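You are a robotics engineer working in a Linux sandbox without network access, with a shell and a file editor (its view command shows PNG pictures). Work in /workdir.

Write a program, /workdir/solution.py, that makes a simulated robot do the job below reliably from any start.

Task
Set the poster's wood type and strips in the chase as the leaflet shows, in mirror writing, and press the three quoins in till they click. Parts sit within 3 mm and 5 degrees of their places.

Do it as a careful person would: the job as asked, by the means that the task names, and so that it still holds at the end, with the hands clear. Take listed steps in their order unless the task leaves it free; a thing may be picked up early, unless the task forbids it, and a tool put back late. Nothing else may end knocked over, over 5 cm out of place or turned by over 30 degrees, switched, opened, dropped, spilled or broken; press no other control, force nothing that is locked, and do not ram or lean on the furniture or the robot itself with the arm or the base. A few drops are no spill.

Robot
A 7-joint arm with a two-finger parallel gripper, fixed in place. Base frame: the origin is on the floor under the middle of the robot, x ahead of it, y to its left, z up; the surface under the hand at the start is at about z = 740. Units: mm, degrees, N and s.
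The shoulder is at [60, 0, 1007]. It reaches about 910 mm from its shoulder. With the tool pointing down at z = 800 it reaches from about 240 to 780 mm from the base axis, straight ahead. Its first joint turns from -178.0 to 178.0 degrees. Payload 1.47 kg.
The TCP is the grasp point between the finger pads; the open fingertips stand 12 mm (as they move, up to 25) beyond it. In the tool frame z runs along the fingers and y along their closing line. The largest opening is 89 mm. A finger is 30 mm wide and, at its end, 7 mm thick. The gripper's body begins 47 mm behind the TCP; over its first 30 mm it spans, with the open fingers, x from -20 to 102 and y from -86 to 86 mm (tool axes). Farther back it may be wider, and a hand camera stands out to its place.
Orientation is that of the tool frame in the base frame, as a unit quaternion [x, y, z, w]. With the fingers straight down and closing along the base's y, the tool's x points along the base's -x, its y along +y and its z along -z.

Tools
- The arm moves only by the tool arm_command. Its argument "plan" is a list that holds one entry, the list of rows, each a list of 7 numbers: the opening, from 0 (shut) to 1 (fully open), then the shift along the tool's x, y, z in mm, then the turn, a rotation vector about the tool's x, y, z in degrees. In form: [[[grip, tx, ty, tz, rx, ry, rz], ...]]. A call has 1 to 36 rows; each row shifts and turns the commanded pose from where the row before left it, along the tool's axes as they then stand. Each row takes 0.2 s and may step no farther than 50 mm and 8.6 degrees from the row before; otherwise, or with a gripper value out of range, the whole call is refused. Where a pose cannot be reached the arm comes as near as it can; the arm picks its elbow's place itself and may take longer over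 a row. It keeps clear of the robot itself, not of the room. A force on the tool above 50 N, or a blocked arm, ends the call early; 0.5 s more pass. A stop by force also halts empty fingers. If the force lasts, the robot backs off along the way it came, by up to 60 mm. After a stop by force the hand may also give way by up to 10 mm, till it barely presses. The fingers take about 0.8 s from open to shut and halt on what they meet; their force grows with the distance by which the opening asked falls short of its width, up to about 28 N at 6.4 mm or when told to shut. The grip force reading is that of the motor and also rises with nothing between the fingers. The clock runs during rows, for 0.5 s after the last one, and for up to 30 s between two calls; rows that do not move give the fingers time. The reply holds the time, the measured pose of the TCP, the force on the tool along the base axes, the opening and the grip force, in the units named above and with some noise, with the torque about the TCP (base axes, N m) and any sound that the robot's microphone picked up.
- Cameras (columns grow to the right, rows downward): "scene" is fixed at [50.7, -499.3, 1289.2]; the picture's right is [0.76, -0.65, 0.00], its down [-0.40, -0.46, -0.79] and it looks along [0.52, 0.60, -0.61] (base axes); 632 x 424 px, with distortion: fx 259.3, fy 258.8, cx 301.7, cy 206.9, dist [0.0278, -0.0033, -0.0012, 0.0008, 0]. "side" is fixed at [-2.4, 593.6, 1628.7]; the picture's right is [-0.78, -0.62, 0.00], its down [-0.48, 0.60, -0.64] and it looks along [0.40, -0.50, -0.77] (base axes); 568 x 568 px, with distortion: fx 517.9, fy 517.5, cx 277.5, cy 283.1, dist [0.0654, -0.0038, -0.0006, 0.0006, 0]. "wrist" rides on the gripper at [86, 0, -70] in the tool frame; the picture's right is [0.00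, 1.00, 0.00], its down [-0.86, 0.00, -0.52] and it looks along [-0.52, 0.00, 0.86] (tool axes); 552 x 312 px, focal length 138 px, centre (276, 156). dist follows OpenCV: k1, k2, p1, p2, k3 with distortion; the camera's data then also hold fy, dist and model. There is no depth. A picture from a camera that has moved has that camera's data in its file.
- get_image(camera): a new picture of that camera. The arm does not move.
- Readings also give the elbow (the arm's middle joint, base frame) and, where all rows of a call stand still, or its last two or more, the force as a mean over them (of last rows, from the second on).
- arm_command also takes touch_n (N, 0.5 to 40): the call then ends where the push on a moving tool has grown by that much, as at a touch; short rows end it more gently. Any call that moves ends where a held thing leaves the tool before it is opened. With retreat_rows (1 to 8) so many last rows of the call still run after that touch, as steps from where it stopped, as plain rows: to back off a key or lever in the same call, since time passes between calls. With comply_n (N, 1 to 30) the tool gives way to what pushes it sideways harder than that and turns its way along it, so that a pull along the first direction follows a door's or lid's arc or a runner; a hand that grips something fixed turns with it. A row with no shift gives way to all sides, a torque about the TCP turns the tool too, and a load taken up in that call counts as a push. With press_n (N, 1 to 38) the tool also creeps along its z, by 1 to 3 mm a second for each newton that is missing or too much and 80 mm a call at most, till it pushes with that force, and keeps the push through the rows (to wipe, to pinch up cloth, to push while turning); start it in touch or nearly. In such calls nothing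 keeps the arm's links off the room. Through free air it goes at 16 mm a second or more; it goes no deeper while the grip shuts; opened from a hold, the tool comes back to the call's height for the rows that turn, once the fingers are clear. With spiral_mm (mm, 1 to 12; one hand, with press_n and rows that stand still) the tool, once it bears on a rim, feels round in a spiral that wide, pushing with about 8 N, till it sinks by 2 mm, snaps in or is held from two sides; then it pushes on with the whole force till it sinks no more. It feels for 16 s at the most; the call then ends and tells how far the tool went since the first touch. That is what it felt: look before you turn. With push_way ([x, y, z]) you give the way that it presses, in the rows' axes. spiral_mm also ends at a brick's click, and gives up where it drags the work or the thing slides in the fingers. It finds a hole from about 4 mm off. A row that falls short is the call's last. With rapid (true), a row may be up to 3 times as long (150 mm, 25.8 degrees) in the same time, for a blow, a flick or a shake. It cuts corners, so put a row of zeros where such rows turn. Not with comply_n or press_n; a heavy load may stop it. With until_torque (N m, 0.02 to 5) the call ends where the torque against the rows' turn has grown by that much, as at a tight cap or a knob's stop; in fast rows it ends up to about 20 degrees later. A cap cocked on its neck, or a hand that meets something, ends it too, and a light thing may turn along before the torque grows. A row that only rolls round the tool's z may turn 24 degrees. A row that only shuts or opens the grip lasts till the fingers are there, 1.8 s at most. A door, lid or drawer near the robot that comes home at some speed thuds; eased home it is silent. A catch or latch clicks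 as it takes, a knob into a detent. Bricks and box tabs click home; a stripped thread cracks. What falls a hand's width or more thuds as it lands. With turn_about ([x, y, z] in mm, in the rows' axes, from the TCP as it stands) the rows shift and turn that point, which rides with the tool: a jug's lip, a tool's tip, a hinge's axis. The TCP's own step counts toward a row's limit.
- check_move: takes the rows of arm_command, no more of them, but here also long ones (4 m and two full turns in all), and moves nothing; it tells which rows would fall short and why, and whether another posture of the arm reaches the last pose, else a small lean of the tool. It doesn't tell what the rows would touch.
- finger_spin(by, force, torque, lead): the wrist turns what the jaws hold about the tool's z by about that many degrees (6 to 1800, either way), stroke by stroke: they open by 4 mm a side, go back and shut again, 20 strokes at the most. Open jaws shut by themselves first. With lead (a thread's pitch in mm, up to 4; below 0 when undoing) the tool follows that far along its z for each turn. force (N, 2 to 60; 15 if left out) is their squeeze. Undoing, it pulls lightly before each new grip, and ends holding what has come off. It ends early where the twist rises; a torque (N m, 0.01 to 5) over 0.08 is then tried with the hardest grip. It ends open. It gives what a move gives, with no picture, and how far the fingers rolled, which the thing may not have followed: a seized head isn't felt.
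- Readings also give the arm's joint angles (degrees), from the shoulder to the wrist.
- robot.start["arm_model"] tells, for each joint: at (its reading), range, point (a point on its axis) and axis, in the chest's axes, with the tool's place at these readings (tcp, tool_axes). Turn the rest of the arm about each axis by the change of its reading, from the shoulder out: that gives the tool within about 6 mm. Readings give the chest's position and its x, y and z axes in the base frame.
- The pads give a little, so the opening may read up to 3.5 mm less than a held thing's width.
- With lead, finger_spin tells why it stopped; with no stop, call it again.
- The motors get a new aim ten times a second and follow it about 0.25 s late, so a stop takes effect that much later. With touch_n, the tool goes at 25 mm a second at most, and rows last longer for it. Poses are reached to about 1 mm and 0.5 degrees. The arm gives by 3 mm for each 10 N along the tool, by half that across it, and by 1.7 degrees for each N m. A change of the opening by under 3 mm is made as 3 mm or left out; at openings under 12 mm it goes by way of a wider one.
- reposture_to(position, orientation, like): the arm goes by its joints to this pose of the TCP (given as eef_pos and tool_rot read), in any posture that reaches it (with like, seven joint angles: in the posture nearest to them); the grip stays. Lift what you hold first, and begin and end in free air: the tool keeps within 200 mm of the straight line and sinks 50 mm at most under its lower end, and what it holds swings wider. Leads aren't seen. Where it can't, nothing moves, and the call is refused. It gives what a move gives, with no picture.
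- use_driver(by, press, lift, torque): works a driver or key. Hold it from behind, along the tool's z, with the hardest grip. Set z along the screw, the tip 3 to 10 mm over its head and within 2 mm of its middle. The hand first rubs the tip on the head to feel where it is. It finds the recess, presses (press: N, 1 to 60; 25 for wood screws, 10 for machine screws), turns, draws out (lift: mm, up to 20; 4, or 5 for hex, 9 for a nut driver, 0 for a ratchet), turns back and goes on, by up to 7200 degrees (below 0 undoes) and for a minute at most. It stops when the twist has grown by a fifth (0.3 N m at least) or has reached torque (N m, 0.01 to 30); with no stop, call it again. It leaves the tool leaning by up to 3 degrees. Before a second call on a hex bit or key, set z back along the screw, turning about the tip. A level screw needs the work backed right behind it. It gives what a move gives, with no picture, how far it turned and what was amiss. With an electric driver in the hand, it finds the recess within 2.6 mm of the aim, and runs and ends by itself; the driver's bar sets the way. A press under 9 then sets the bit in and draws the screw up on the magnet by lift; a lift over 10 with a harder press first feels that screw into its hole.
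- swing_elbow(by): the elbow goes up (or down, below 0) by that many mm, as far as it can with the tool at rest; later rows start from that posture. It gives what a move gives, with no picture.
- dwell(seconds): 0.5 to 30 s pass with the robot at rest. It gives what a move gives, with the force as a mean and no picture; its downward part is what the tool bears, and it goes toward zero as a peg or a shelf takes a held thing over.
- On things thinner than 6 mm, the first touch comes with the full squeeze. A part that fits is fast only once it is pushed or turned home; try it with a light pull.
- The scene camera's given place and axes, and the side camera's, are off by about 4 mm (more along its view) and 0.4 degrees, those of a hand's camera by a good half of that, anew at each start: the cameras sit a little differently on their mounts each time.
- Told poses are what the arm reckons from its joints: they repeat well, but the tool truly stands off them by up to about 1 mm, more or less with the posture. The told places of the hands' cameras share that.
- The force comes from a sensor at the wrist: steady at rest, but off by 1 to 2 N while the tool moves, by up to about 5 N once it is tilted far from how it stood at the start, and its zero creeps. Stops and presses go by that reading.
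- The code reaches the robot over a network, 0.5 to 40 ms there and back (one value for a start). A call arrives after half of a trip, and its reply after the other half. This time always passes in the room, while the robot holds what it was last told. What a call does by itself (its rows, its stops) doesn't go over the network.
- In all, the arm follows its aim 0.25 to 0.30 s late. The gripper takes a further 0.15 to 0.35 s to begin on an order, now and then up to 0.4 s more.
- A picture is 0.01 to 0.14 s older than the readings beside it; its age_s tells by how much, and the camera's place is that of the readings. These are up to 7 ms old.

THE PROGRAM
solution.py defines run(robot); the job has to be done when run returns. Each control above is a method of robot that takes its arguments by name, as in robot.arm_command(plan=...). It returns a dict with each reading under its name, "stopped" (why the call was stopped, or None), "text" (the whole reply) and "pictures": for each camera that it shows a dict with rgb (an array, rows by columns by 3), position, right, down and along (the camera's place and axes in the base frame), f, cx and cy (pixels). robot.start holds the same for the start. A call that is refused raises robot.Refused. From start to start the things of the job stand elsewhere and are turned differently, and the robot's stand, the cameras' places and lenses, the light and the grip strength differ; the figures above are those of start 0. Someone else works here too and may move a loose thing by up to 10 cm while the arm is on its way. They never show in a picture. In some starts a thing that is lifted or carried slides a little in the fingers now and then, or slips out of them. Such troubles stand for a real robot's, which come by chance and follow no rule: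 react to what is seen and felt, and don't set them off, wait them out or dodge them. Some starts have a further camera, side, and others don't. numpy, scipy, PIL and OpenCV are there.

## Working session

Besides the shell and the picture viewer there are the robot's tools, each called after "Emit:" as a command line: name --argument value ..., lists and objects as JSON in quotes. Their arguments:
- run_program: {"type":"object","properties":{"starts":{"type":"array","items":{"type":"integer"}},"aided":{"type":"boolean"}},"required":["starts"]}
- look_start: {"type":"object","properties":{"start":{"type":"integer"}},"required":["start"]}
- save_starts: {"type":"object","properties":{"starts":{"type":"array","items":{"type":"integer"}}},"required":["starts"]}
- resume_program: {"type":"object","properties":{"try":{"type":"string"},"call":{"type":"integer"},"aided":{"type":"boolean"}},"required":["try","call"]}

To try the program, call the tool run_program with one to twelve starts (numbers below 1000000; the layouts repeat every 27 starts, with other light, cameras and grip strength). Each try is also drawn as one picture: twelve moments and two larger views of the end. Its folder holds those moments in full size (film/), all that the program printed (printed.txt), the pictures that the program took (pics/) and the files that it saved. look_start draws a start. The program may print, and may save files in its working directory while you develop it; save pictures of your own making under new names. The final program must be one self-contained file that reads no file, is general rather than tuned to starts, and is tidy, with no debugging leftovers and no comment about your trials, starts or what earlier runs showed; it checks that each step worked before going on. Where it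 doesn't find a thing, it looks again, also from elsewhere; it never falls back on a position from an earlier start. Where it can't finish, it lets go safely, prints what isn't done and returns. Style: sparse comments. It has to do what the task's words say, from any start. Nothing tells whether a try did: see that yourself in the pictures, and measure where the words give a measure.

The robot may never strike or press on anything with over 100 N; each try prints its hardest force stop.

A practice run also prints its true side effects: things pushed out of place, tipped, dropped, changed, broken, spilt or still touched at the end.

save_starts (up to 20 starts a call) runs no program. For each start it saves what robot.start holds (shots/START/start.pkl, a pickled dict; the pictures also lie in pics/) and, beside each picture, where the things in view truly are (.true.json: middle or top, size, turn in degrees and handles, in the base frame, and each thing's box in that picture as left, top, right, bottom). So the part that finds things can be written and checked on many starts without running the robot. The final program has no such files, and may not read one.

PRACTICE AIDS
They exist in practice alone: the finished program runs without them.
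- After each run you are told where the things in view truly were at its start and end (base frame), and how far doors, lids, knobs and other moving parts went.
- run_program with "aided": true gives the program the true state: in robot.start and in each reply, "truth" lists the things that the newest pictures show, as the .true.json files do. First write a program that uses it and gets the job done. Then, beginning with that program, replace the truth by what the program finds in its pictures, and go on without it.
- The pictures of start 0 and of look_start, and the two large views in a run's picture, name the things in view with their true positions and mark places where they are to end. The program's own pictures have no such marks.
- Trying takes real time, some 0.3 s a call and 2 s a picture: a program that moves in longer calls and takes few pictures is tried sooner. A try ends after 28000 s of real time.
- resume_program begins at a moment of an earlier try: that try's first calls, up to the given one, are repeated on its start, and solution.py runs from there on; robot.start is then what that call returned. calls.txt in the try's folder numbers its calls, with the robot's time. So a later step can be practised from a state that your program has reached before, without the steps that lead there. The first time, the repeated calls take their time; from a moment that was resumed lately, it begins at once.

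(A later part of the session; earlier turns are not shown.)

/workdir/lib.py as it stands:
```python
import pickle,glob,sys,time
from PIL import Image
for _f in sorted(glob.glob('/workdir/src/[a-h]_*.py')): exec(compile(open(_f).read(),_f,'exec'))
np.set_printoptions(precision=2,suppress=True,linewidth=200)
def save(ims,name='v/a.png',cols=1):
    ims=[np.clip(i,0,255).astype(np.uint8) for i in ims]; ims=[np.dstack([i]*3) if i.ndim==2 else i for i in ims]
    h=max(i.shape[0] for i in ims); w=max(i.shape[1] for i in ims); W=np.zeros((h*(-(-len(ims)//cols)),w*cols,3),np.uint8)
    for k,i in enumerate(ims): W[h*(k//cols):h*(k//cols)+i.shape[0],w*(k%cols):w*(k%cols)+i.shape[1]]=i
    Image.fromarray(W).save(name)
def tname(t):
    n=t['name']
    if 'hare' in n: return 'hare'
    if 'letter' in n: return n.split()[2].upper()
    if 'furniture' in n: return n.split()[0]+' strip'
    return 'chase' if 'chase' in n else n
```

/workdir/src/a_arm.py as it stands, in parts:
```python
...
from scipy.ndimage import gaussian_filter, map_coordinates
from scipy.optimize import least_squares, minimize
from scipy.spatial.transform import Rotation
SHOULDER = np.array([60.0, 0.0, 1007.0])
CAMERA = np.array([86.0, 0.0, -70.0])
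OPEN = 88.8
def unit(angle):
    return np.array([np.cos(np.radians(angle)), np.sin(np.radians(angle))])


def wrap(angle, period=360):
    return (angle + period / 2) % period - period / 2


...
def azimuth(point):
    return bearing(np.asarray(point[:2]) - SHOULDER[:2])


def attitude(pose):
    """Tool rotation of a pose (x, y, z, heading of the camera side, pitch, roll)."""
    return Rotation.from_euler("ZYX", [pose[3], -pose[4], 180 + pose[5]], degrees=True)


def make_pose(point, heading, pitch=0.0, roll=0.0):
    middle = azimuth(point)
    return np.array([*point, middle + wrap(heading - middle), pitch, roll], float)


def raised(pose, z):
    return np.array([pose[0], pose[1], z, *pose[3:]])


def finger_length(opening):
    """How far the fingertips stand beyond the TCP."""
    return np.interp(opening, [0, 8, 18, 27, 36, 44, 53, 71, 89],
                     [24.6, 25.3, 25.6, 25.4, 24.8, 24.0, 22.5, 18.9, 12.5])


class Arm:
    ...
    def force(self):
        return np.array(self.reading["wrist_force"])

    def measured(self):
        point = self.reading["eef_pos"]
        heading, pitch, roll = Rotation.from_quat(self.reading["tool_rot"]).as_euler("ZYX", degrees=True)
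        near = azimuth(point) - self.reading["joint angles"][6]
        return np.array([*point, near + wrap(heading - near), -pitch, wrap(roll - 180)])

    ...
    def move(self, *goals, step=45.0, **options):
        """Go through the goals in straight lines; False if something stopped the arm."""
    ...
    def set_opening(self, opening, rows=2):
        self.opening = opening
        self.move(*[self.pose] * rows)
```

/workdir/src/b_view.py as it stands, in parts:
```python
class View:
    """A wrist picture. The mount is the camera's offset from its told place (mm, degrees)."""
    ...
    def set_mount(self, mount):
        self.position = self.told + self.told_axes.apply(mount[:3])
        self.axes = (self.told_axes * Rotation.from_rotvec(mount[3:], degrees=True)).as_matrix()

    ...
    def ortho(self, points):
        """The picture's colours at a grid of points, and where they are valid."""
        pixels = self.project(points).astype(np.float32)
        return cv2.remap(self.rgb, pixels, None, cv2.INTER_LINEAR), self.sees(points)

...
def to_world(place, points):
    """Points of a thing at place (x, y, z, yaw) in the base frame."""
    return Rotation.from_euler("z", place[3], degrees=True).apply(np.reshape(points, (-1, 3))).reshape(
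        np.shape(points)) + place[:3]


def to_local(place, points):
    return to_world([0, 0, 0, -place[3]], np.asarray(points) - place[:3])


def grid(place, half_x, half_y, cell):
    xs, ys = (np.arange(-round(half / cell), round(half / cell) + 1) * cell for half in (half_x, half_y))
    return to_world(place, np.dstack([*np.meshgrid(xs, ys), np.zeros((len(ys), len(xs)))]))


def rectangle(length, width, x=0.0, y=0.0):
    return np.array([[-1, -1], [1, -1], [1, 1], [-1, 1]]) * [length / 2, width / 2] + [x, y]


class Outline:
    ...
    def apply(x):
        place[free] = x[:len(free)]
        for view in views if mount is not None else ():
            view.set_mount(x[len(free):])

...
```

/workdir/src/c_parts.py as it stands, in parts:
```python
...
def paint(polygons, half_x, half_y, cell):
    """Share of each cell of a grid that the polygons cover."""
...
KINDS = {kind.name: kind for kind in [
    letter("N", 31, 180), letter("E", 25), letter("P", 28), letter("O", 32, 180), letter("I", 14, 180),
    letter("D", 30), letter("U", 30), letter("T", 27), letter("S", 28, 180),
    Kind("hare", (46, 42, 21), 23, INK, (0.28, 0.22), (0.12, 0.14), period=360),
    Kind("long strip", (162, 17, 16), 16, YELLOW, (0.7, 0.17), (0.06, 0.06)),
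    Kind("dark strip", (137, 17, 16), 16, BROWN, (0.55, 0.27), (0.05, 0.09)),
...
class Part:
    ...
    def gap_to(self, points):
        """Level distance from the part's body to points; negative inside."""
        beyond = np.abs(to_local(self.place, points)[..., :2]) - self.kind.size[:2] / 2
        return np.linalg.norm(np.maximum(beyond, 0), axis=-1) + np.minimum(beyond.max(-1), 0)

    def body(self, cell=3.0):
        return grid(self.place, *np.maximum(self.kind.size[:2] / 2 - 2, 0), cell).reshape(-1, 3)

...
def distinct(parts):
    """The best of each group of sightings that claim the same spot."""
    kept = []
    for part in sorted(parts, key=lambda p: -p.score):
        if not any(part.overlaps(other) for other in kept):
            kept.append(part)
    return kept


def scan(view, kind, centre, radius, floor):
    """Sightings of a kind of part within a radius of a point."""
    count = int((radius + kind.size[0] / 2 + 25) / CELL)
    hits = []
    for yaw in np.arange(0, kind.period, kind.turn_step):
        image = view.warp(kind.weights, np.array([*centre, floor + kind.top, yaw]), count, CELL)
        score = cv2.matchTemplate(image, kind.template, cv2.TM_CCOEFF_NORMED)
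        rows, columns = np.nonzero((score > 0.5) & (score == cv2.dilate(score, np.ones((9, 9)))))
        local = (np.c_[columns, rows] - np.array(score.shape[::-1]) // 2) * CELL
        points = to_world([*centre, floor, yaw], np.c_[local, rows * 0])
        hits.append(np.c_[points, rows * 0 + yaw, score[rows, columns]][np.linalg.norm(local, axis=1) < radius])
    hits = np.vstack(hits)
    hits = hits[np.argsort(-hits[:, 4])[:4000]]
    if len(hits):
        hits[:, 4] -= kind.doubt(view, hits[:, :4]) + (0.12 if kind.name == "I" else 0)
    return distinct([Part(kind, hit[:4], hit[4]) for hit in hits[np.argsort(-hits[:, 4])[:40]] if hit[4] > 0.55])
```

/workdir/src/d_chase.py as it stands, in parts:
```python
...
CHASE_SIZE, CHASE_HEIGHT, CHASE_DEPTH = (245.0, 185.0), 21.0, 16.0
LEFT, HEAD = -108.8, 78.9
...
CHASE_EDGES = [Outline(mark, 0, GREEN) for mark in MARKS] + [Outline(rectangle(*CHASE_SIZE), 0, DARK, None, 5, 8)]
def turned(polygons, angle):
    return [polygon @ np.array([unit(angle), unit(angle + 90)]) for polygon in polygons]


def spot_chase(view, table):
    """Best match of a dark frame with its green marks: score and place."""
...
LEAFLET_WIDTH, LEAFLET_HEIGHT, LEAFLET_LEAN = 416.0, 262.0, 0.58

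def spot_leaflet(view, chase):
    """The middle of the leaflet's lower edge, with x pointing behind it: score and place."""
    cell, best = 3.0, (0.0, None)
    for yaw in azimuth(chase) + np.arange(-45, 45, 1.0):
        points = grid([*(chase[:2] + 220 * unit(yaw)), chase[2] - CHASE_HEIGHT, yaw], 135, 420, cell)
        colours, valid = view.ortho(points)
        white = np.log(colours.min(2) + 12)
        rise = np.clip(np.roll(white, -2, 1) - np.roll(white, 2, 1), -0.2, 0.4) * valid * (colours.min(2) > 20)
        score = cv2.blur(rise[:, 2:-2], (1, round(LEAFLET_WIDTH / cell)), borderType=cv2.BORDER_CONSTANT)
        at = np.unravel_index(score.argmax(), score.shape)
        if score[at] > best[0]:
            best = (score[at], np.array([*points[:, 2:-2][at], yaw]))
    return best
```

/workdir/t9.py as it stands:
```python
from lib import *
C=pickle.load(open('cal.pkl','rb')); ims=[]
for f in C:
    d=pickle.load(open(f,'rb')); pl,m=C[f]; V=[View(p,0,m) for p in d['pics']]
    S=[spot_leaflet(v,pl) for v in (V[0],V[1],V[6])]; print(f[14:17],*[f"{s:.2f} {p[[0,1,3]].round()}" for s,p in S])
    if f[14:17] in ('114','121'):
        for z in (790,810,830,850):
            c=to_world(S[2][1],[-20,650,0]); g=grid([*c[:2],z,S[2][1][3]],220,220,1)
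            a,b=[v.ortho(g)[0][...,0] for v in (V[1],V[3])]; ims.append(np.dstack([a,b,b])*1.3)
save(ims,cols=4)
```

```bash
cd /workdir && python - <<'EOF'
s=open('src/d_chase.py').read()
a=s.index('def spot_leaflet')
s=s[:a]+'''def spot_leaflet(view, chase):
    """The middle of the leaflet's lower edge, with x pointing behind it: score and place."""
    cell, best = 3.0, (0.0, None)
    edge = np.r_[[-1.0] * 16, [1.0] * round(LEAFLET_WIDTH / cell), [-1.0] * 16][:, None] * cell / LEAFLET_WIDTH
    for yaw in azimuth(chase) + np.arange(-45, 45, 1.0):
        points = grid([*(chase[:2] + 220 * unit(yaw)), chase[2] - CHASE_HEIGHT, yaw], 135, 420, cell)
        colours, valid = view.ortho(points)
        white = np.log(colours.min(2) + 12)
        rise = np.clip(white[:, 2:] - white[:, :-2], 0, 0.8) * valid[:, 2:] * valid[:, :-2]
        score = cv2.filter2D(rise, -1, edge, borderType=cv2.BORDER_CONSTANT)
        at = np.unravel_index(score.argmax(), score.shape)
        if score[at] > best[0]:
            best = (score[at], np.array([*points[:, 1:-1][at], yaw]))
    return best


class Slot:
    """Where a part belongs, packed towards the head and the left. Its neighbours stand `beside` above the walls."""

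    def __init__(self, name, x, y, yaw=0.0, beside=7.0):
        self.kind, self.beside = KINDS[name], beside
        self.place = np.array([x, y, -CHASE_DEPTH, yaw])
        self.is_quoin = "quoin" in name


def forme():
    """The slots in the order of the leaflet."""
    left, middle = LEFT + 17, LEFT + 17 + 81
    slots = [Slot("dark strip", LEFT + 8.5, HEAD - 68.5, 90, beside=0), Slot("long strip", middle, HEAD - 8.5, beside=0)]
    y = HEAD - 17
    for line in (["hare", *"NEPO"], ["reglet"], "OIDUTS", ["rule"], ["long strip"]):
        x, depth = left, KINDS[line[0]].size[1]
        for name in line:
            length = KINDS[name].size[0]
            slots.append(Slot(name, x + length / 2, y - depth / 2))
            x += length
        y -= depth
    slots.append(Slot("dark strip", left + 162 + 8.5, HEAD - 68.5, 90))
    return slots + [Slot("short quoin", -55.9, -68.9, beside=0), Slot("short quoin", 36.4, -68.9, beside=0),
                    Slot("long quoin", 98.6, 10.2, 90, beside=0)]
'''
open('src/d_chase.py','w').write(s)
s=open('src/c_parts.py').read()
s=s.replace('''key=lambda p: -p.score):''','''key=lambda p: (0.25 if p.kind.name == "I" else 0) - p.score):''')
s=s.replace(''' + (0.12 if kind.name == "I" else 0)''','')
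s=s.replace('''    return distinct([Part(kind, hit[:4], hit[4]) for hit in hits[np.argsort(-hits[:, 4])[:40]] if hit[4] > 0.55])''','''    hits = hits[hits[:, 4] > (0.7 if kind.is_type else 0.55)]
    return distinct([Part(kind, hit[:4], hit[4]) for hit in hits[np.argsort(-hits[:, 4])[:40]]])''')
open('src/c_parts.py','w').write(s)
EOF
cat > src/e_plan.py <<'EOF'


HAND = np.array([[x, side * y, z] for side in (-1, 1) for x, y, z in [
    (15, 52, 12), (-15, 52, 12), (20, 86, -47), (-20, 86, -47), (102, 50, -47), (110, 50, -90), (60, 55, -47),
    (40, 55, -150), (-55, 40, -150), (60, 45, -240), (-60, 45, -240), (60, 45, -320), (-60, 45, -320)]])
LEANS = sorted(((pitch, roll) for pitch in range(-15, 41, 5) for roll in range(-28, 29, 4)),
               key=lambda lean: abs(lean[0]) + 3 * abs(lean[1]))
TRAVEL = 80.0


def in_reach(pose):
    if abs(pose[3] - azimuth(pose)) > 167:
        return False
    fingers = attitude(pose).apply([0, 0, 1])
    wrist = pose[:3] - 269 * fingers - SHOULDER
    along = wrist @ fingers
    across = np.linalg.norm(wrist - along * fingers)
    return np.hypot(across - 76, along) < 641 and across > 200


def leaflet_gap(leaflet, points):
    x, y, z = np.moveaxis(to_local(leaflet, points), -1, 0)
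    front = (z * LEAFLET_LEAN - x) / np.hypot(1, LEAFLET_LEAN)
    return np.max([front, np.abs(y) - LEAFLET_WIDTH / 2, z - LEAFLET_HEIGHT, x - 200], 0).min()


def tool_points(pose, points):
    return pose[:3] + attitude(pose).apply(points)


def camera_pose(point, heading, pitch):
    """The pose that brings the wrist camera to a point."""
    return make_pose(point - attitude([0, 0, 0, heading, pitch, 0]).apply(CAMERA), heading, pitch)


def compose(frame, place):
    return np.array([*to_world(frame, place[:3]), frame[3] + place[3]])


class Grip:
    """How the fingers stand on a part: turn from its x, shift along the pads, lean, and spare opening."""

    def __init__(self, kind, turn, shift=0.0, lean=(0, 0), spare=10.0, deeper=0.0):
        self.kind, self.turn, self.shift, self.lean, self.spare = kind, turn, shift, lean, spare
        self.width = kind.size[0 if turn % 180 else 1]
        self.upright = lean == (0, 0) and turn % 180 == 0
        self.depth = deeper + (4.8 if self.upright else 6.5)

    def pose(self, place):
        heading = place[3] + self.turn
        pose = make_pose([*(place[:2] + self.shift * unit(heading)), place[2] + self.kind.size[2] - self.depth],
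                         heading, *self.lean)
        pose[:3] -= attitude(pose).apply([0, 0, finger_length(self.width)])
        lowest = tool_points(pose, self.fingertips())[:, 2].min()
        pose[2] += max(place[2] + 1.5 - lowest, 0)
        return pose

    def fingertips(self):
        inner = (self.width + self.spare) / 2
        return np.array([[x, side * y, finger_length(2 * inner)] for x in np.linspace(-15, 15, 7)
                         for y in (inner, inner + 7) for side in (-1, 1)])

    def has_room(self, place, others):
        tips = tool_points(self.pose(place), self.fingertips())
        return all(other.gap_to(tips).min() > 1.5 for other in others
                   if other.place[2] + other.kind.top > tips[:, 2].min() - 1.5)
EOF
cat > src/f_job.py <<'EOF'


class Trouble(Exception):
    pass


class Job:
    def __init__(self, robot):
        self.robot, self.arm = robot, Arm(robot)
        self.mount = np.zeros(6)
        self.table = 740.0
        self.chase = self.leaflet = None
        self.slots = forme()
        self.done = 0
        self.loose, self.views = [], []

    # Moving and looking

    def look(self):
        return View(self.robot.get_image(camera="wrist")["pictures"]["wrist"], self.arm.width, self.mount)

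    def is_free(self, pose, load=None):
        points = HAND if load is None else np.vstack([HAND, load])
        return in_reach(pose) and (self.leaflet is None or leaflet_gap(self.leaflet, tool_points(pose, points)) > 8)

    def travel(self, goal, load=None):
        """Go to a pose above the parts, round the leaflet. The load is given by its corners in the tool frame."""
        start = self.arm.pose
        start, end = (raised(pose, max(pose[2], self.table + TRAVEL)) for pose in (start, goal))
        away = np.r_[-unit(0 if self.leaflet is None else self.leaflet[3]), 0, 0, 0, 0]
        routes = [[start, start + first * away, end + last * away, end] for first, last in sorted(
            ((a, b) for a in range(0, 301, 50) for b in range(0, 301, 50)), key=sum)]

        def blocked(route):
            return sum(not self.is_free(a + (b - a) * t, load) for a, b in zip(route, route[1:])
                       for t in np.linspace(0, 1, 14 if (a != b).any() else 1))

        route = next((route for route in routes if not blocked(route)), None) or min(routes, key=blocked)
        stops = [self.arm.pose, *route, goal]
        if not self.arm.move(*(b for a, b in zip(stops, stops[1:]) if (a != b).any()), goal):
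            raise Trouble("the arm was stopped on its way: " + self.arm.reading["stopped"])

    def look_from(self, pose):
        self.arm.opening = OPEN
        self.travel(pose)
        if self.arm.width < OPEN - 3:
            self.arm.set_opening(OPEN)
        return self.look()

    def over_chase(self, x, y, z, heading):
        return make_pose(to_world(self.chase, [x, y, z]), self.chase[3] + heading)

    # Finding the chase, the leaflet and the parts

    def find_chase(self):
        high = []
        for angles, radius in (((5, 45), 360), ((25, -30, 80), 420)):
            for angle in angles:
                high.append(self.look_from(camera_pose([*(SHOULDER[:2] + radius * unit(angle)), self.table + 390],
                                                       angle, 26)))
            sightings = sorted((spot_chase(view, self.table) for view in high), key=lambda s: -s[0])
            for score, place in sightings[:2]:
                if place is None:
                    continue
                self.leaflet = max((spot_leaflet(view, place) for view in high), key=lambda s: s[0])[1]
                angle = azimuth(place)
                view = self.look_from(camera_pose([*(place[:2] - 50 * unit(angle)), self.table + 270], angle, 22))
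                place = spot_chase(view, self.table)[1]
                if place is not None:
                    self.chase, _, share = fit([view], CHASE_EDGES, place, (7, 5, 3, 2), free=(0, 1, 2, 3))
                    if share > 0.4:
                        self.chase[2] = self.table + CHASE_HEIGHT
                        return high, view
        raise Trouble("the chase was not found")

    def feel_floor(self):
        self.arm.opening = 0
        heights = []
        for x in (-25, 25):
            above = make_pose(to_world(self.chase, [x, 10, finger_length(0) - CHASE_DEPTH + 6]), azimuth(self.chase))
            self.travel(above) if not heights else self.arm.move(raised(self.arm.pose, above[2]), above)
            if self.arm.move(raised(above, above[2] - 12), step=0.5, touch_n=2.5):
                raise Trouble("the chase's floor was not felt")
            heights.append(self.arm.pose[2] - finger_length(0))
        self.chase[2] = np.mean(heights) + CHASE_DEPTH
        self.table = self.chase[2] - CHASE_HEIGHT

    def calibrate(self):
        """Find the chase and the leaflet, and how the camera really sits on the hand."""
        high, overview = self.find_chase()
        self.feel_floor()
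        views = [overview]
        for turn, side, height in ((0, 55, 85), (-130, 0, 110), (0, -55, 120), (130, 0, 90)):
            point = self.chase[:2] + side * unit(self.leaflet[3] + 90)
            pose = make_pose([*point, self.chase[2] + height], azimuth(point) + turn)
            if self.is_free(pose):
                views.append(self.look_from(pose))
        self.chase, self.mount, _ = fit(views[:1], CHASE_EDGES, self.chase, (4, 3), mount=self.mount)
        self.chase, self.mount, share = fit(views, CHASE_EDGES, self.chase, (7, 5, 4, 3, 2, 2), mount=self.mount)
        if share < 0.4:
            raise Trouble("the chase's edges were not clear enough to go by")
        for view in high:
            view.set_mount(self.mount)
        self.leaflet = max((spot_leaflet(view, self.chase) for view in high), key=lambda s: s[0])[1]
        log("chase", self.chase, self.mount, share, "leaflet", self.leaflet)

    def find_chase_again(self, view):
        place, _, share = fit([view], CHASE_EDGES, self.chase, (4, 3, 2))
        if share < 0.45:
            place = spot_chase(view, self.table)[1]
            if place is not None:
                place, _, share = fit([view], CHASE_EDGES, place, (8, 5, 3, 2))
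        if share < 0.45:
            raise Trouble("the chase is no longer in sight")
        self.chase = place

    def set_parts(self):
        return [Part(slot.kind, compose(self.chase, slot.place), 2.0) for slot in self.slots[:self.done]]

    def sightings(self, view, centre, radius):
        names = {slot.kind.name for slot in self.slots[self.done:]}
        found = [part for name in names for part in scan(view, KINDS[name], centre, radius, self.table + 4)]
        return [part for part in found if leaflet_gap(self.leaflet, part.place[:3] + [0, 0, part.kind.top]) > 0]

    def keep_best(self, parts):
        wanted = [slot.kind for slot in self.slots[self.done:]]
        self.loose = []
        for part in distinct(self.set_parts() + parts):
            if part.score < 2 and sum(other.kind is part.kind for other in self.loose) < wanted.count(part.kind):
                self.loose.append(part)

    def survey(self, thorough=False):
        """Look over the table for the parts that are still wanted."""
        spots = [(330, 0), (300, 42), (510, 36), (700, 28), (700, -28), (510, -34), (300, -42)]
        if thorough:
            spots = [(260, 15), (400, 22), (420, 62), (620, 48), (620, 22), (480, 0), (620, -22), (620, -48),
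                     (420, -60), (400, -22), (260, -15)]
        self.views, found = [], []
        for radius, turn in spots:
            angle = azimuth(self.chase) + turn
            poses = (camera_pose([*(SHOULDER[:2] + (radius - back) * unit(angle)), self.table + 255], angle, 24)
                     for back in (0, 40, 80, 120))
            pose = next(filter(self.is_free, poses), None)
            if pose is not None:
                view = self.look_from(pose)
                self.views.append(view)
                found += self.sightings(view, view.position[:2] + 60 * unit(angle), 240)
        self.keep_best(found)
        log("survey", *(f"{p.kind.name}:{p.score:.2f}" for p in self.loose))

    def snap_to_floor(self, views, part):
        place, _, share = fit(views, part.kind.outlines, part.place, (4, 3, 2), free=(0, 1, 2, 3))
        floors = [self.table, self.table + 4]
        if np.all(np.abs(to_local(self.chase, place[:3])[:2]) < (-LEFT, HEAD)):
            floors = [self.chase[2] - CHASE_DEPTH]
        floor = min(floors, key=lambda z: abs(z - place[2]))
        log("  z", round(place[2] - floor, 1), round(share, 2))
        if abs(floor - place[2]) < 3:
            place, _, share = fit(views, part.kind.outlines, [*place[:2], floor, place[3]], (3, 2))
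        return place, share

    def inspect(self, part, grip):
        """Measure a part from two close views. False if it is not there."""
        pose = grip.pose(part.place)
        back = 22 if part.kind.size[0] > 100 else 62
        poses = [pose + [*(-aside * unit(pose[3])), up, 0, 0, 0]
                 for aside, up in ((0, 58), (back, 36), (back / 2, 36), (-25, 90), (0, 95))]
        views = [self.look_from(pose) for pose in list(filter(self.is_free, poses))[:2]]
        near = [seen for view in views for seen in scan(view, part.kind, part.place[:2], 16, part.place[2])]
        if not near:
            return False
        seen = max(near, key=lambda p: p.score)
        place, share = self.snap_to_floor(views, seen)
        place[3] = part.place[3] + wrap(place[3] - part.place[3], part.kind.period)
        log("  seen", place, round(seen.score, 2), round(share, 2), place - part.place)
        part.place = place
        return share > 0.4 and seen.score > 0.68

    # Planning grips

    def grips(self, part, turns, lean=(0, 0), deeper=0.0):
        """Grips that leave the part's neighbours alone, the most comfortable first."""
        others = [other for other in self.loose + self.set_parts()
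                  if other is not part and np.linalg.norm(other.place[:2] - part.place[:2]) < 200]
        for shift in np.array([0, 0.2, -0.2]) * part.kind.size[0]:
            for spare in (10, 6, 4):
                for turn in sorted(turns, key=lambda t: abs(wrap(part.place[3] + t - azimuth(part.place)))):
                    grip = Grip(part.kind, turn, shift, lean, spare, deeper)
                    if self.is_free(grip.pose(part.place)) and grip.has_room(part.place, others):
                        yield grip

    def direct_grip(self, part, slot, deeper=0.0):
        """A grip with which the part can go straight to its slot, and the slot's yaw for it."""
        options = []
        for grip in self.grips(part, (0, 180), deeper=deeper):
            for flip in range(0, 360, part.kind.period):
                pose = grip.pose(compose(self.chase, slot.place + [0, 0, 0, flip]))
                if self.is_free(pose):
                    options.append((abs(pose[3] - azimuth(pose)), len(options), grip, flip))
            if options:
                return min(options)[2:]
        return None, 0

    def any_grip(self, part, deeper=0.0):
        turns = (0, 180) if part.kind.size[0] > 60 else (0, 90, 180, 270)
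        for lean in LEANS:
            if any(in_reach(Grip(part.kind, turn, shift * part.kind.size[0], lean).pose(part.place))
                   for turn in turns for shift in (-0.2, 0.2)):
                for grip in self.grips(part, turns, lean, deeper):
                    return grip
        return None

    def resting_place(self, part, grip, slot):
        """A flat, empty spot among the parts from which the part can go straight to its slot."""
        cell = 3.0
        points = grid([*self.chase[:2], self.table + 4, 0], 480, 480, cell)
        rough = []
        for view in self.views:
            colours, valid = view.ortho(points)
            light = cv2.blur(np.log(colours + 20), (2, 2))
            rough.append(np.where(valid, cv2.morphologyEx(light, cv2.MORPH_GRADIENT, np.ones((3, 3))).max(2), 9))
        spots = points[::4, ::4].reshape(-1, 3)
        allowed = (self.area.find_simplex(spots[:, :2]) >= 0) & (np.linalg.norm(spots[:, :2] - SHOULDER[:2], axis=1) < 690)
        options = []
        for yaw in range(0, 180, 15):
            size = part.kind.size[:2] + 30
            footprint = np.uint8(paint(turned([rectangle(*size)], yaw), size.max() * 0.7, size.max() * 0.7, cell) > 0.5)
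            score = np.min([cv2.dilate(np.float32(r), footprint) for r in rough], 0)[::4, ::4].ravel()
            options += [(s, *spot, yaw) for s, spot in zip(score[allowed], spots[allowed]) if s < 0.4]
        others = [other for other in self.loose + self.set_parts() if other is not part]
        for score, *place in sorted(options):
            for flip in (0, 180):
                there = Part(part.kind, np.add(place, [0, 0, 0, flip]))
                if (self.is_free(grip.pose(there.place)) and all(o.gap_to(there.body()).min() > 18 for o in others)
                        and self.direct_grip(there, slot)[0]):
                    log("  rest", there.place, round(score, 2))
                    return there.place
        return None

    # Handling

    def pick(self, part, grip):
        """Take hold of a part and lift it. Returns its corners in the tool frame, or None."""
        arm, pose = self.arm, grip.pose(part.place)
        arm.opening = grip.width + grip.spare
        above = raised(pose, pose[2] + 16)
        self.travel(above)
        if not arm.move(pose, step=4, touch_n=4):
            log("  touched", arm.pose - pose)
            if arm.pose[2] > pose[2] + 2:
                arm.move(above)
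                return None
        arm.set_opening(0, 1)
        held = arm.measured()
        log("  grip", grip.turn, grip.shift, grip.lean, grip.spare, "w", arm.width, held - pose)
        grip.shift += (held[:2] - pose[:2]) @ unit(pose[3])
        if not self.holds(grip):
            arm.set_opening(min(arm.width, grip.width) + grip.spare + 4)
            arm.move(above)
            return None
        corners = to_world(part.place, np.c_[rectangle(*part.kind.size[:2]), np.zeros(4)])
        arm.move(raised(arm.pose, pose[2] + 36), step=12)
        return attitude(pose).inv().apply(corners - pose[:3])

    def holds(self, grip):
        return -4 < self.arm.width - grip.width < (2.5 if grip.lean[1] == 0 else 7)

    def let_go(self, grip, spare=7.0):
        self.arm.set_opening(grip.width + spare, 1)
        self.arm.move(raised(self.arm.pose, self.arm.pose[2] + 22), step=12)

    def relocate(self, part, grip, slot):
        place = self.resting_place(part, grip, slot)
        if place is None:
            raise Trouble(f"there is no free spot to take a new hold of the {part.kind.name}")
        load = self.pick(part, grip)
        if load is None:
            return
        pose = grip.pose(place)
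        pose[5] /= 2
        self.travel(raised(pose, pose[2] + 12), load)
        if self.holds(grip):
            self.arm.move(raised(pose, pose[2] - 14), step=1.2, touch_n=2.5)
            log("  down", self.arm.pose - pose)
            part.place = place
        self.let_go(grip, 10)

    def in_hand(self, grip):
        view, pose = self.look(), self.arm.measured()
        top = tool_points(pose, [-grip.shift, 0, finger_length(grip.width) - grip.depth])
        expected = np.array([*top[:2], top[2] - grip.kind.size[2], pose[3] - grip.turn])
        place, _, share = fit([view], grip.kind.outlines, expected, (4, 3, 2), free=(0, 1, 2, 3))
        log("  hand", to_local(expected, place[:3]), round(place[3] - expected[3], 1), round(share, 2), self.arm.width)

    def insert(self, part, grip, slot, flip):
        load = self.pick(part, grip)
        if load is None:
            return False
        arm = self.arm

        def pose_at(x, y, z=0.0):
            pose = grip.pose(compose(self.chase, slot.place + [x, y, 0, flip]))
            return raised(pose, self.chase[2] + slot.beside + 1 + finger_length(grip.width) + z)

        clear = (0, 0) if slot.is_quoin else (3, -3)
        self.travel(pose_at(*clear, 24), load)
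        if not self.holds(grip):
            log("  lost", arm.width)
            return False
        self.in_hand(grip)
        if not arm.move(pose_at(*clear), step=4, touch_n=4):
            log("  bumped", arm.pose - pose_at(*clear))
        if not slot.is_quoin:
            arm.move(pose_at(-0.5, 1.0), step=1.5)
            log("  slid", to_local([0, 0, 0, self.chase[3]], arm.force), to_local([0, 0, 0, self.chase[3]], arm.measured()[:3] - pose_at(0, 0)[:3]))
            arm.move(pose_at(0, 0.2))
        self.let_go(grip)
        return True

    def view_chase(self):
        for turn in sorted((0, 180, 90, 270), key=lambda t: abs(self.over_chase(0, 0, 0, t)[3] - self.arm.pose[3])):
            pose = self.over_chase(0, 0, 90, turn)
            if self.is_free(pose):
                view = self.look_from(pose)
                self.find_chase_again(view)
                return view
        raise Trouble("the chase cannot be looked at")

    def offset_of(self, view, slot):
        expected = compose(self.chase, slot.place)
        place, _, share = fit([view], slot.kind.outlines, expected, (3, 2, 2))
        return np.r_[to_local(self.chase, place[:3])[:2] - slot.place[:2], place[3] - expected[3]], share

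    def press(self, slot):
        arm = self.arm
        top = compose(self.chase, slot.place + [0, 0, slot.kind.top + finger_length(0), 0])
        pose = min((make_pose(top[:3], top[3] + turn) for turn in (0, 180)),
                   key=lambda p: (not self.is_free(p), abs(p[3] - arm.pose[3])))
        arm.opening = 0
        self.travel(raised(pose, pose[2] + 10))
        arm.move(raised(pose, pose[2] - 3), step=1.5, touch_n=3)
        log("  press", arm.pose[2] - pose[2])
        clicked = False
        while not clicked and abs(arm.force[2]) < 41 and arm.pose[2] > pose[2] - 20:
            arm.move(arm.pose - [0, 0, 2.5, 0, 0, 0], step=1)
            clicked = bool(arm.reading.get("heard"))
        log("  click", clicked, arm.force, arm.reading.get("heard"))
        arm.move(raised(pose, pose[2] + 15), step=8)
        return clicked

    def set_part(self, slot):
        for attempt in range(6):
            choices = [part for part in self.loose if part.kind is slot.kind]
            if not choices:
                self.survey(thorough=attempt % 2 == 1)
                continue
            part = min(choices, key=lambda p: (self.direct_grip(p, slot)[0] is None, -p.score))
            grip = self.direct_grip(part, slot)[0] or self.any_grip(part)
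            log(slot.kind.name, part.place)
            if grip is None or not self.inspect(part, grip):
                self.loose.remove(part)
                continue
            grip, flip = self.direct_grip(part, slot)
            if grip is None:
                self.relocate(part, self.any_grip(part), slot)
            elif self.insert(part, grip, slot, flip):
                self.loose.remove(part)
                view = self.view_chase()
                log("  set", *self.offset_of(view, slot), self.chase)
                return
        raise Trouble(f"the {slot.kind.name} could not be set")

    def work(self):
        self.calibrate()
        self.survey()
        self.area = Delaunay([part.place[:2] for part in self.loose] + list(grid(self.chase, 120, 90, 30)[..., :2].reshape(-1, 2)))
        for slot in self.slots:
            self.set_part(slot)
            self.done += 1
        for slot in self.slots[-3:]:
            self.press(slot)
        view = self.view_chase()
        for slot in self.slots:
            log("end", slot.kind.name, *self.offset_of(view, slot))
EOF
sed -i 's/from scipy.optimize import least_squares, minimize/from scipy.optimize import least_squares\nfrom scipy.spatial import Delaunay/' src/a_arm.py
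cat > src/z_dev.py <<'EOF'


import pickle, traceback, time
np.set_printoptions(precision=1, suppress=True, linewidth=200, sign=' ')
LOG, PICS = [], []
def log(*a):
    LOG.append(f"[{len(PICS)}] " + " ".join(f"{x:.2f}" if isinstance(x, float) else str(x) for x in a))
_look = Job.look
def look(self):
    v = _look(self)
    PICS.append(dict(rgb=v.rgb.astype(np.uint8), position=v.told, f=v.focal, cx=v.middle[0] + .5, cy=v.middle[1] + .5, w=self.arm.width,
                     pose=self.arm.measured(), mount=self.mount.copy(), chase=self.chase, **dict(zip(("right", "down", "along"), v.told_axes.as_matrix().T))))
    return v
Job.look = look
def run(robot):
    job = Job(robot)
    try:
        job.work()
    except Exception as e:
        LOG.append(traceback.format_exc()); print(repr(e))
    print("done", job.done, "cpu", round(time.process_time()))
    open("log.txt", "w").write("\n".join(LOG) + "\n"); pickle.dump(PICS, open("p.pkl", "wb"))
EOF
cat > build.sh <<'EOF'
cat src/[a-h]_*.py src/z_dev.py > solution.py
EOF
sh build.sh; python t9.py | cut -c1-90; python -c "import solution"
```

```text
112 0.79 [477. 608.  40.] 0.78 [480. 603.  40.] 0.64 [489. 598.  40.]
114 0.73 [770. 123.  -1.] 0.62 [767. 125.  -2.] 0.71 [770. 111.  -1.]
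131 0.64 [531. 555.  42.] 0.68 [533. 553.  42.] 0.73 [537. 548.  42.]
109 0.78 [716. 127.  -0.] 0.78 [716. 118.  -0.] 0.77 [716. 111.   1.]
110 0.60 [714. 117.  -0.] 0.46 [714. 117.  -0.] 0.75 [714. 120.  -0.]
113 0.69 [714. -13.  -1.] 0.63 [717. -22.  -1.] 0.76 [717. -22.  -1.]
121 0.58 [485. 533.  44.] 0.60 [490. 529.  44.] 0.73 [485. 533.  44.]
122 0.75 [518. 560.  45.] 0.74 [514. 564.  45.] 0.78 [518. 560.  45.]
124 0.78 [714.  64.   0.] 0.78 [714.  67.  -1.] 0.78 [715.  76.  -1.]
126 0.54 [714.  68.   0.] 0.51 [717.  71.   0.] 0.72 [717.  62.   0.]
128 0.78 [550. 606.  48.] 0.77 [547. 613.  48.] 0.77 [554. 607.  48.]
130 0.74 [662. 171.  -1.] 0.77 [662. 159.  -1.] 0.77 [662. 165.  -1.]
134 0.72 [529. 626.  43.] 0.76 [524. 628.  42.] 0.69 [533. 618.  43.]
```

Emit:
run_program --starts '[0]'

```text
start 0: the program ran to its end; ended at 638 s after 446 calls; force stops 0; side effects: none; picture: runs/012_start0/film.png
truly, at the start (base frame, mm): poster chase middle [433.0, 14.0, 750.0], turned 161.0 degrees; poster letter o block middle [569.0, 279.0, 756.0], turned 48.0 degrees; poster letter p block middle [408.0, 326.0, 756.0], turned -90.0 degrees; poster letter e block middle [403.0, 252.0, 756.0], turned 85.0 degrees; poster letter n block middle [346.0, 429.0, 756.0], turned -35.0 degrees; hare cut block middle [487.0, 396.0, 756.0], turned -96.0 degrees; poster letter s block middle [414.0, 417.0, 756.0], turned 158.0 degrees; poster letter t block middle [338.0, 347.0, 756.0], turned 96.0 degrees; poster letter u block middle [482.0, 321.0, 756.0], turned -97.0 degrees; poster letter d block middle [477.0, 247.0, 756.0], turned -90.0 degrees; poster letter i block middle [329.0, 231.0, 756.0], turned 178.0 degrees; poster letter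 o block middle [668.0, 294.0, 752.0], turned -7.0 degrees; long furniture strip middle [686.0, -318.0, 748.0], turned 90.0 degrees; long furniture strip middle [419.0, -299.0, 752.0], turned -96.0 degrees; dark furniture strip middle [544.0, -315.0, 752.0], turned -98.0 degrees; dark furniture strip middle [371.0, -293.0, 752.0], turned -98.0 degrees
truly, at the end (base frame, mm): poster chase middle [434.0, 14.0, 750.0], turned 161.0 degrees; poster letter o block middle [376.0, -8.0, 757.0], turned -20.0 degrees; poster letter p block middle [408.0, -20.0, 757.0], turned 160.0 degrees; poster letter e block middle [433.0, -29.0, 757.0], turned 160.0 degrees; poster letter n block middle [459.0, -38.0, 757.0], turned 160.0 degrees; hare cut block middle [496.0, -51.0, 757.0], turned 160.0 degrees; poster letter s block middle [394.0, 42.0, 762.0], turned 161.0 degrees; poster letter t block middle [420.0, 33.0, 762.0], turned 161.0 degrees; poster letter u block middle [447.0, 24.0, 761.0], turned 161.0 degrees; poster letter d block middle [475.0, 14.0, 761.0], turned 162.0 degrees; poster letter i block middle [496.0, 5.0, 762.0], turned 162.0 degrees; poster letter o block middle [518.0, -2.0, 761.0], turned -18.0 degrees; long furniture strip middle [462.0, 54.0, 763.0], turned 159.0 degrees; long furniture strip middle [437.0, -62.0, 753.0], turned -19.0 degrees; dark furniture strip middle [537.0, -36.0, 769.0], turned 76.0 degrees; dark furniture strip middle [358.0, 28.0, 766.0], turned 70.0 degrees
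Trouble('the short quoin could not be set')
done 18 cpu 56
```

```bash
cd /workdir && cut -c1-170 runs/012_start0/log.txt | head -150
```

```text
[7] chase [ 434.6   12.2  761.2  160.7] [ 1.8  1.3 -7.   0.  -0.6  0.3] 0.88 leaflet [663.3  -4.3 740.2  -1.1]
[12] survey long strip:0.96 long strip:0.95 D:0.94 O:0.94 reglet:0.94 P:0.93 hare:0.92 U:0.91 dark strip:0.90 N:0.89 E:0.88 S:0.87 rule:0.87 O:0.86 short quoin:0.84 dark 
[12] dark strip [ 543.6 -314.4  744.2   81.5]
[14]   z -0.20 0.91
[14]   seen [ 544.5 -316.1  744.2   81.6] 0.96 0.92 [ 0.9 -1.7  0.   0.1]
[14]   grip 180 0.00 (0, 0) 10 w 16.80 [-0.9 -0.5 -0.4 -0.1  0.1 -0.1]
[15]   hand [-8.4  1.6  6.3] -0.80 0.46 16.80
[15]   bumped [ 0.3 -0.5  9.7 -0.5 -0.1  0.1]
[15]   slid [ 6.  -0.4 17.9] [-2.1 -0.9  9.1]
[16]   set [ 3.5 -0.  -0.5] 0.09 [ 434.4   12.9  761.2  160.7]
[16] long strip [ 420.4 -299.2  744.2   84.4]
[18]   z -1.00 1.00
[18]   seen [ 419.7 -301.   744.2   83.5] 0.94 1.00 [-0.7 -1.8  0.  -0.9]
[18]   grip 180 0.00 (0, 0) 10 w 16.80 [ 0.8 -0.9  0.8  0.1  0.  -0.2]
[19]   hand [ 0.8  1.5 -1.7] -0.70 1.00 16.80
[19]   bumped [ 0.6 -1.2 11.  -0.1  0.2 -0.2]
[19]   slid [ 5.8 -4.8 19.8] [-2.1 -2.3  8.9]
[20]   set [-0.8 -0.1 -5.2] 0.09 [ 434.5   12.8  761.2  160.8]
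[20] hare [ 487.1  396.   744.2  266.1]
[22]   z -0.60 0.94
[22]   seen [ 488.9  395.2  744.2  263.8] 0.92 0.92 [ 1.7 -0.8  0.  -2.3]
[22]   grip 180 0.00 (0, 0) 10 w 42.00 [-3.7  1.1  0.9  0.3  0.3  0.3]
[23]   hand [-3.1  1.5  0.6] -0.60 0.85 42.00
[23]   bumped [-0.9  0.4 10.7  0.3 -0.2  0.3]
[23]   slid [ 3.8 -2.  18.3] [-2.8 -1.8  9.2]
[24]   set [-0.9 -0.8  4.4] 0.14 [ 434.7   12.9  761.2  160.8]
[24] N [ 344.6  430.6  744.2  144. ]
[26]   z -0.80 0.91
[26]   seen [ 347.1  428.7  744.2  144.5] 0.94 0.90 [ 2.5 -1.9  0.   0.5]
[26]   grip 0 0.00 (0, 0) 10 w 42.00 [ 0.4 -0.1 -1.4 -0.3 -0.1  0.2]
[27]   hand [ 4.1 -1.4  4.1] -1.40 0.90 42.00
[27]   bumped [ 0.8 -0.3  7.9  0.2 -0.   0.1]
[27]   slid [ 3.2 -2.8 14.7] [-1.9 -0.6  7.5]
[28]   set [-0.2 -5.4 -9.9] 0.80 [ 434.6   12.8  761.2  160.8]
[28] E [ 401.7  252.8  744.2   81. ]
[30]   z -0.40 1.00
[30]   seen [ 404.1  250.9  744.2   84.5] 0.90 1.00 [ 2.5 -1.8  0.   3.5]
[30]   grip 0 0.00 (0, 0) 10 w 42.00 [ 1.  -0.2 -1.1 -0.2 -0.5  0.3]
[31]   hand [ 2.   0.6  2.3] -0.50 0.95 42.00
[31]   bumped [-0.2 -0.2  8.6 -0.4  0.1  0.5]
[31]   slid [ 6.6 -2.8 17.2] [-1.5 -2.2  7.1]
[32]   set [ -0.8  -5.4 -13.7] 0.26 [ 434.5   12.5  761.2  160.6]
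[32] P [ 407.4  326.6  744.2  270. ]
[34]   z 0.10 0.98
[34]   seen [ 409.4  326.   744.2  269.2] 0.91 0.98 [ 2.1 -0.6  0.  -0.8]
[34]   grip 180 0.00 (0, 0) 10 w 42.00 [-0.8  0.3  0.2  0.1  0.1 -0.2]
[35]   hand [-1.8  1.5 -1. ] -0.00 0.69 42.00
[35]   bumped [ 0.1  0.5  9.9  0.   0.1  0.1]
[35]   slid [ 6.2 -3.2 17.8] [-1.2 -1.3  8.4]
[36]   set [ 2.5  0.9  4.3] 0.20 [ 434.5   12.9  761.2  160.7]
[36] O [ 569.   280.8  744.2   45. ]
[38]   z -0.10 1.00
[38]   seen [ 570.6  278.2  744.2   47.3] 0.94 1.00 [ 1.6 -2.6  0.   2.3]
[38]   grip 0 0.00 (0, 0) 10 w 42.00 [-1.7  0.2 -0.   0.3  0.   0.1]
[39]   hand [ 1.8 -1.2 -0.3] -1.40 0.68 42.00
[39]   bumped [ 3.  -0.5 30.9  0.1  1.   0.2]
[39]   slid [ 2.9 -1.2  7.8] [-0.7 -0.1  2.4]
[40]   set [  2.   -4.5 -30.1] 0.67 [ 434.9   12.3  761.2  160.8]
[40] reglet [ 501.9 -310.1  744.2   82.2]
[42]   z -0.60 1.00
[42]   seen [ 502.1 -311.1  744.2   82.6] 0.94 1.00 [ 0.2 -0.9  0.   0.4]
[42]   grip 180 0.00 (0, 0) 10 w 7.90 [ 0.6  0.5 -1.2  0.2 -0.   0. ]
[43]   hand [-0.6  1.1 -0.2] -0.60 1.00 7.90
[43]   bumped [ 0.1  0.6  8.9  0.3 -0.2 -0. ]
[43]   slid [ 5.6 -2.6 17.4] [-0.7 -2.   8.7]
[44]   set [ 3.1  1.4 -1.7] 0.58 [ 434.7   12.4  761.2  160.8]
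[44] O [ 668.1  294.6  744.2  171. ]
[46]   z 0.00 1.00
[46]   seen [ 668.7  292.3  740.2  172.8] 0.81 1.00 [ 0.7 -2.3 -4.   1.8]
[46]   grip 180 0.00 (0, 0) 10 w 42.00 [ 0.8 -1.4  0.1 -0.2  0.1  0. ]
[47]   hand [ 0.1  1.3  0.1] -1.30 0.99 42.00
[47]   slid [ 0.3  0.2  0.6] [-0.5  1.6  0.5]
[48]   set [-0.4 -3.5 -4.1] 0.89 [ 434.9   12.7  761.2  160.7]
[48] I [ 329.4  232.1  744.2    0. ]
[50]   z -1.00 0.99
[50]   seen [329.6 230.2 744.2  -2.2] 0.92 1.00 [ 0.2 -1.9  0.  -2.2]
[50]   grip 0 0.00 (0, 0) 10 w 42.00 [ 0.3  0.2 -0.5 -0.1  0.2  0.1]
[51]   hand [ 8.9 -0.2 10.2] -1.20 1.00 42.00
[51]   slid [ 0.4  0.1  0.3] [-0.2  2.6 -0.2]
[52]   set [ -2.9 -34.6  -8.3] 0.28 [ 434.5   12.5  761.2  160.8]
[52] D [ 476.4  247.1  744.2  270. ]
[54]   z -0.10 0.98
[54]   seen [ 478.3  245.6  744.2  269.2] 0.95 0.98 [ 1.9 -1.5  0.  -0.8]
[54]   grip 180 0.00 (0, 0) 10 w 42.00 [ 0.5 -0.7 -0.7 -0.2 -0.1 -0.1]
[55]   hand [-3.8  1.5  3.3] -0.20 1.00 42.00
[55]   slid [ 0.5 -0.   0.2] [-0.8  1.6 -0. ]
[56]   set [-0.1 -3.2 -9.1] 0.45 [ 434.6   12.5  761.2  160.8]
[56] U [ 481.   322.2  744.2  261. ]
[58]   z -0.20 0.93
[58]   seen [ 483.2  320.7  744.2  262.6] 0.91 0.94 [ 2.2 -1.6  0.   1.6]
[58]   grip 180 0.00 (0, 0) 10 w 42.00 [ 0.6 -0.1 -0.1 -0.1 -0.2 -0.1]
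[59]   hand [-1.7  1.3 -0.1] 0.60 0.96 42.00
[59]   slid [ 0.2  0.5  0. ] [-0.3  1.4  0.4]
[60]   set [  0.5  -4.3 -12.2] 0.88 [ 434.8   12.5  761.2  160.7]
[65] survey long strip:0.95 rule:0.91 S:0.87 short quoin:0.85 dark strip:0.71 long quoin:0.56
[74] survey rule:0.97 long strip:0.95 long quoin:0.95 dark strip:0.92 T:0.92 S:0.90 short quoin:0.76 short quoin:0.57
[74] T [ 337.1  346.7  744.2   99. ]
[76]   z 0.10 1.00
[76]   seen [ 339.7  346.7  744.2   95.2] 0.92 1.00 [ 2.6 -0.   0.  -3.8]
[76]   grip 0 0.00 (0, 0) 10 w 42.00 [ 0.4 -0.3 -0.3 -0.1 -0.2  0. ]
[77]   hand [ 9.3 -0.5  9.6] -1.20 0.98 42.00
[77]   slid [-0.3  0.5  0.1] [-0.5  1.5  0.6]
[78]   set [-3.3  4.6  6.3] 0.52 [ 434.9   11.2  761.2  160.6]
[78] S [ 413.3  417.7  744.2  153. ]
[80]   z 0.60 0.90
[80]   seen [ 414.3  416.3  744.2  157.3] 0.89 0.90 [ 1.  -1.4  0.   4.3]
[80]   grip 180 0.00 (0, 0) 10 w 42.00 [ 0.7 -1.1  1.  -0.  -0.1 -0.1]
[81]   hand [ 0.2  1.1 -0.6] 1.70 0.80 42.00
[81]   slid [-0.1  0.7 -0.1] [-0.1  1.5  1.8]
[82]   set [-1.7  3.7 11.9] 0.20 [ 435.1   11.4  761.2  160.6]
[82] rule [ 463.6 -307.9  744.2   82.2]
[84]   z -12.30 0.99
[84]   seen [ 463.4 -309.2  727.9   82.5] 0.96 0.99 [ -0.2  -1.3 -16.3   0.3]
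[84]   grip 180 0.00 (0, 0) 10 w 10.10 [-1.2 -1.   1.8 -0.2 -0.   0.2]
[85]   hand [-0.7  1.4  4.1] -0.80 0.94 10.10
[85]   bumped [-0.8 -0.7  1.4 -0.2  0.3  0.2]
[85]   slid [ 1.5 -0.   3.3] [-0.6  0.1  1.5]
[86]   set [ 0.9  4.6  2.5] 0.10 [ 435.4   11.1  761.2  160.8]
[86] long strip [ 685.3 -316.9  744.2   88.9]
[88]   z 1.00 1.00
[88]   seen [ 686.8 -321.4  740.2   89.4] 0.97 1.00 [ 1.5 -4.5 -4.   0.5]
[88]   grip 180 0.00 (0, 0) 10 w 16.80 [ 0.8  0.7 -0.4 -0.1  0.  -0.2]
[89]   hand [ 2.5  1.4  0.9] -0.40 1.00 16.80
[89]   slid [ 0.1  0.8 -0.3] [-0.8  0.7 -0.5]
[90]   set [ 0.1 -1.3 -1.1] 0.92 [ 435.5   11.4  761.2  160.7]
[90] dark strip [ 372.9 -289.   744.2   81.5]
[92]   z 0.40 0.90
[92]   seen [ 371.6 -296.6  744.2   81.5] 0.97 0.89 [-1.2 -7.6  0.   0.1]
[92]   grip 180 0.00 (0, 0) 10 w 17.30 [ 0.5 -0.4  1.2 -0.1  0.  -0.2]
[93]   hand [ 1.7  1.  -0.4] -0.60 0.84 17.30
[93]   bumped [ 1.6 -0.  12.9 -0.2 -0.3  0.1]
[93]   slid [  3.8   2.5  16. ] [-1.1 -0.1  5.9]
[94]   set [ 2.8 -0.4  1.4] 0.20 [ 435.6   10.8  761.2  160.6]
[94] short quoin [ 516.1   77.4  744.2  155.5]
[96] short quoin [ 879.6 -102.3  744.2   16.4]
[101] survey short quoin:0.83 long quoin:0.57
[101] short quoin [ 333.3 -209.3  744.2   81.8]
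[103]   z 0.60 1.00
[103]   seen [ 331.6 -210.8  744.2   82.7] 0.97 1.00 [-1.7 -1.5  0.   0.9]
[103]   grip 180 0.00 (0, 0) 10 w 19.70 [ 0.6 -0.7 -0.4  0.1 -0.2 -0.1]
[104]   hand [ 0.5  0.   0.8] 3.10 0.50 19.70
[104]   bumped [ 0.5  0.2  9.3 -0.1 -0.1  0.1]
[105]   set [ 1.8  5.6 -4.7] 0.30 [ 435.2   11.5  761.2  160.7]
[110] survey long quoin:0.58
[119] survey long quoin:0.95 short quoin:0.91
[119] short quoin [ 324.1 -278.3  744.2   81.8]
[130] survey long quoin:0.94 short quoin:0.91
[130] short quoin [ 323.6 -279.3  744.2   81.8]
[141] survey long quoin:0.94 short quoin:0.90
Traceback (most recent call last):
```

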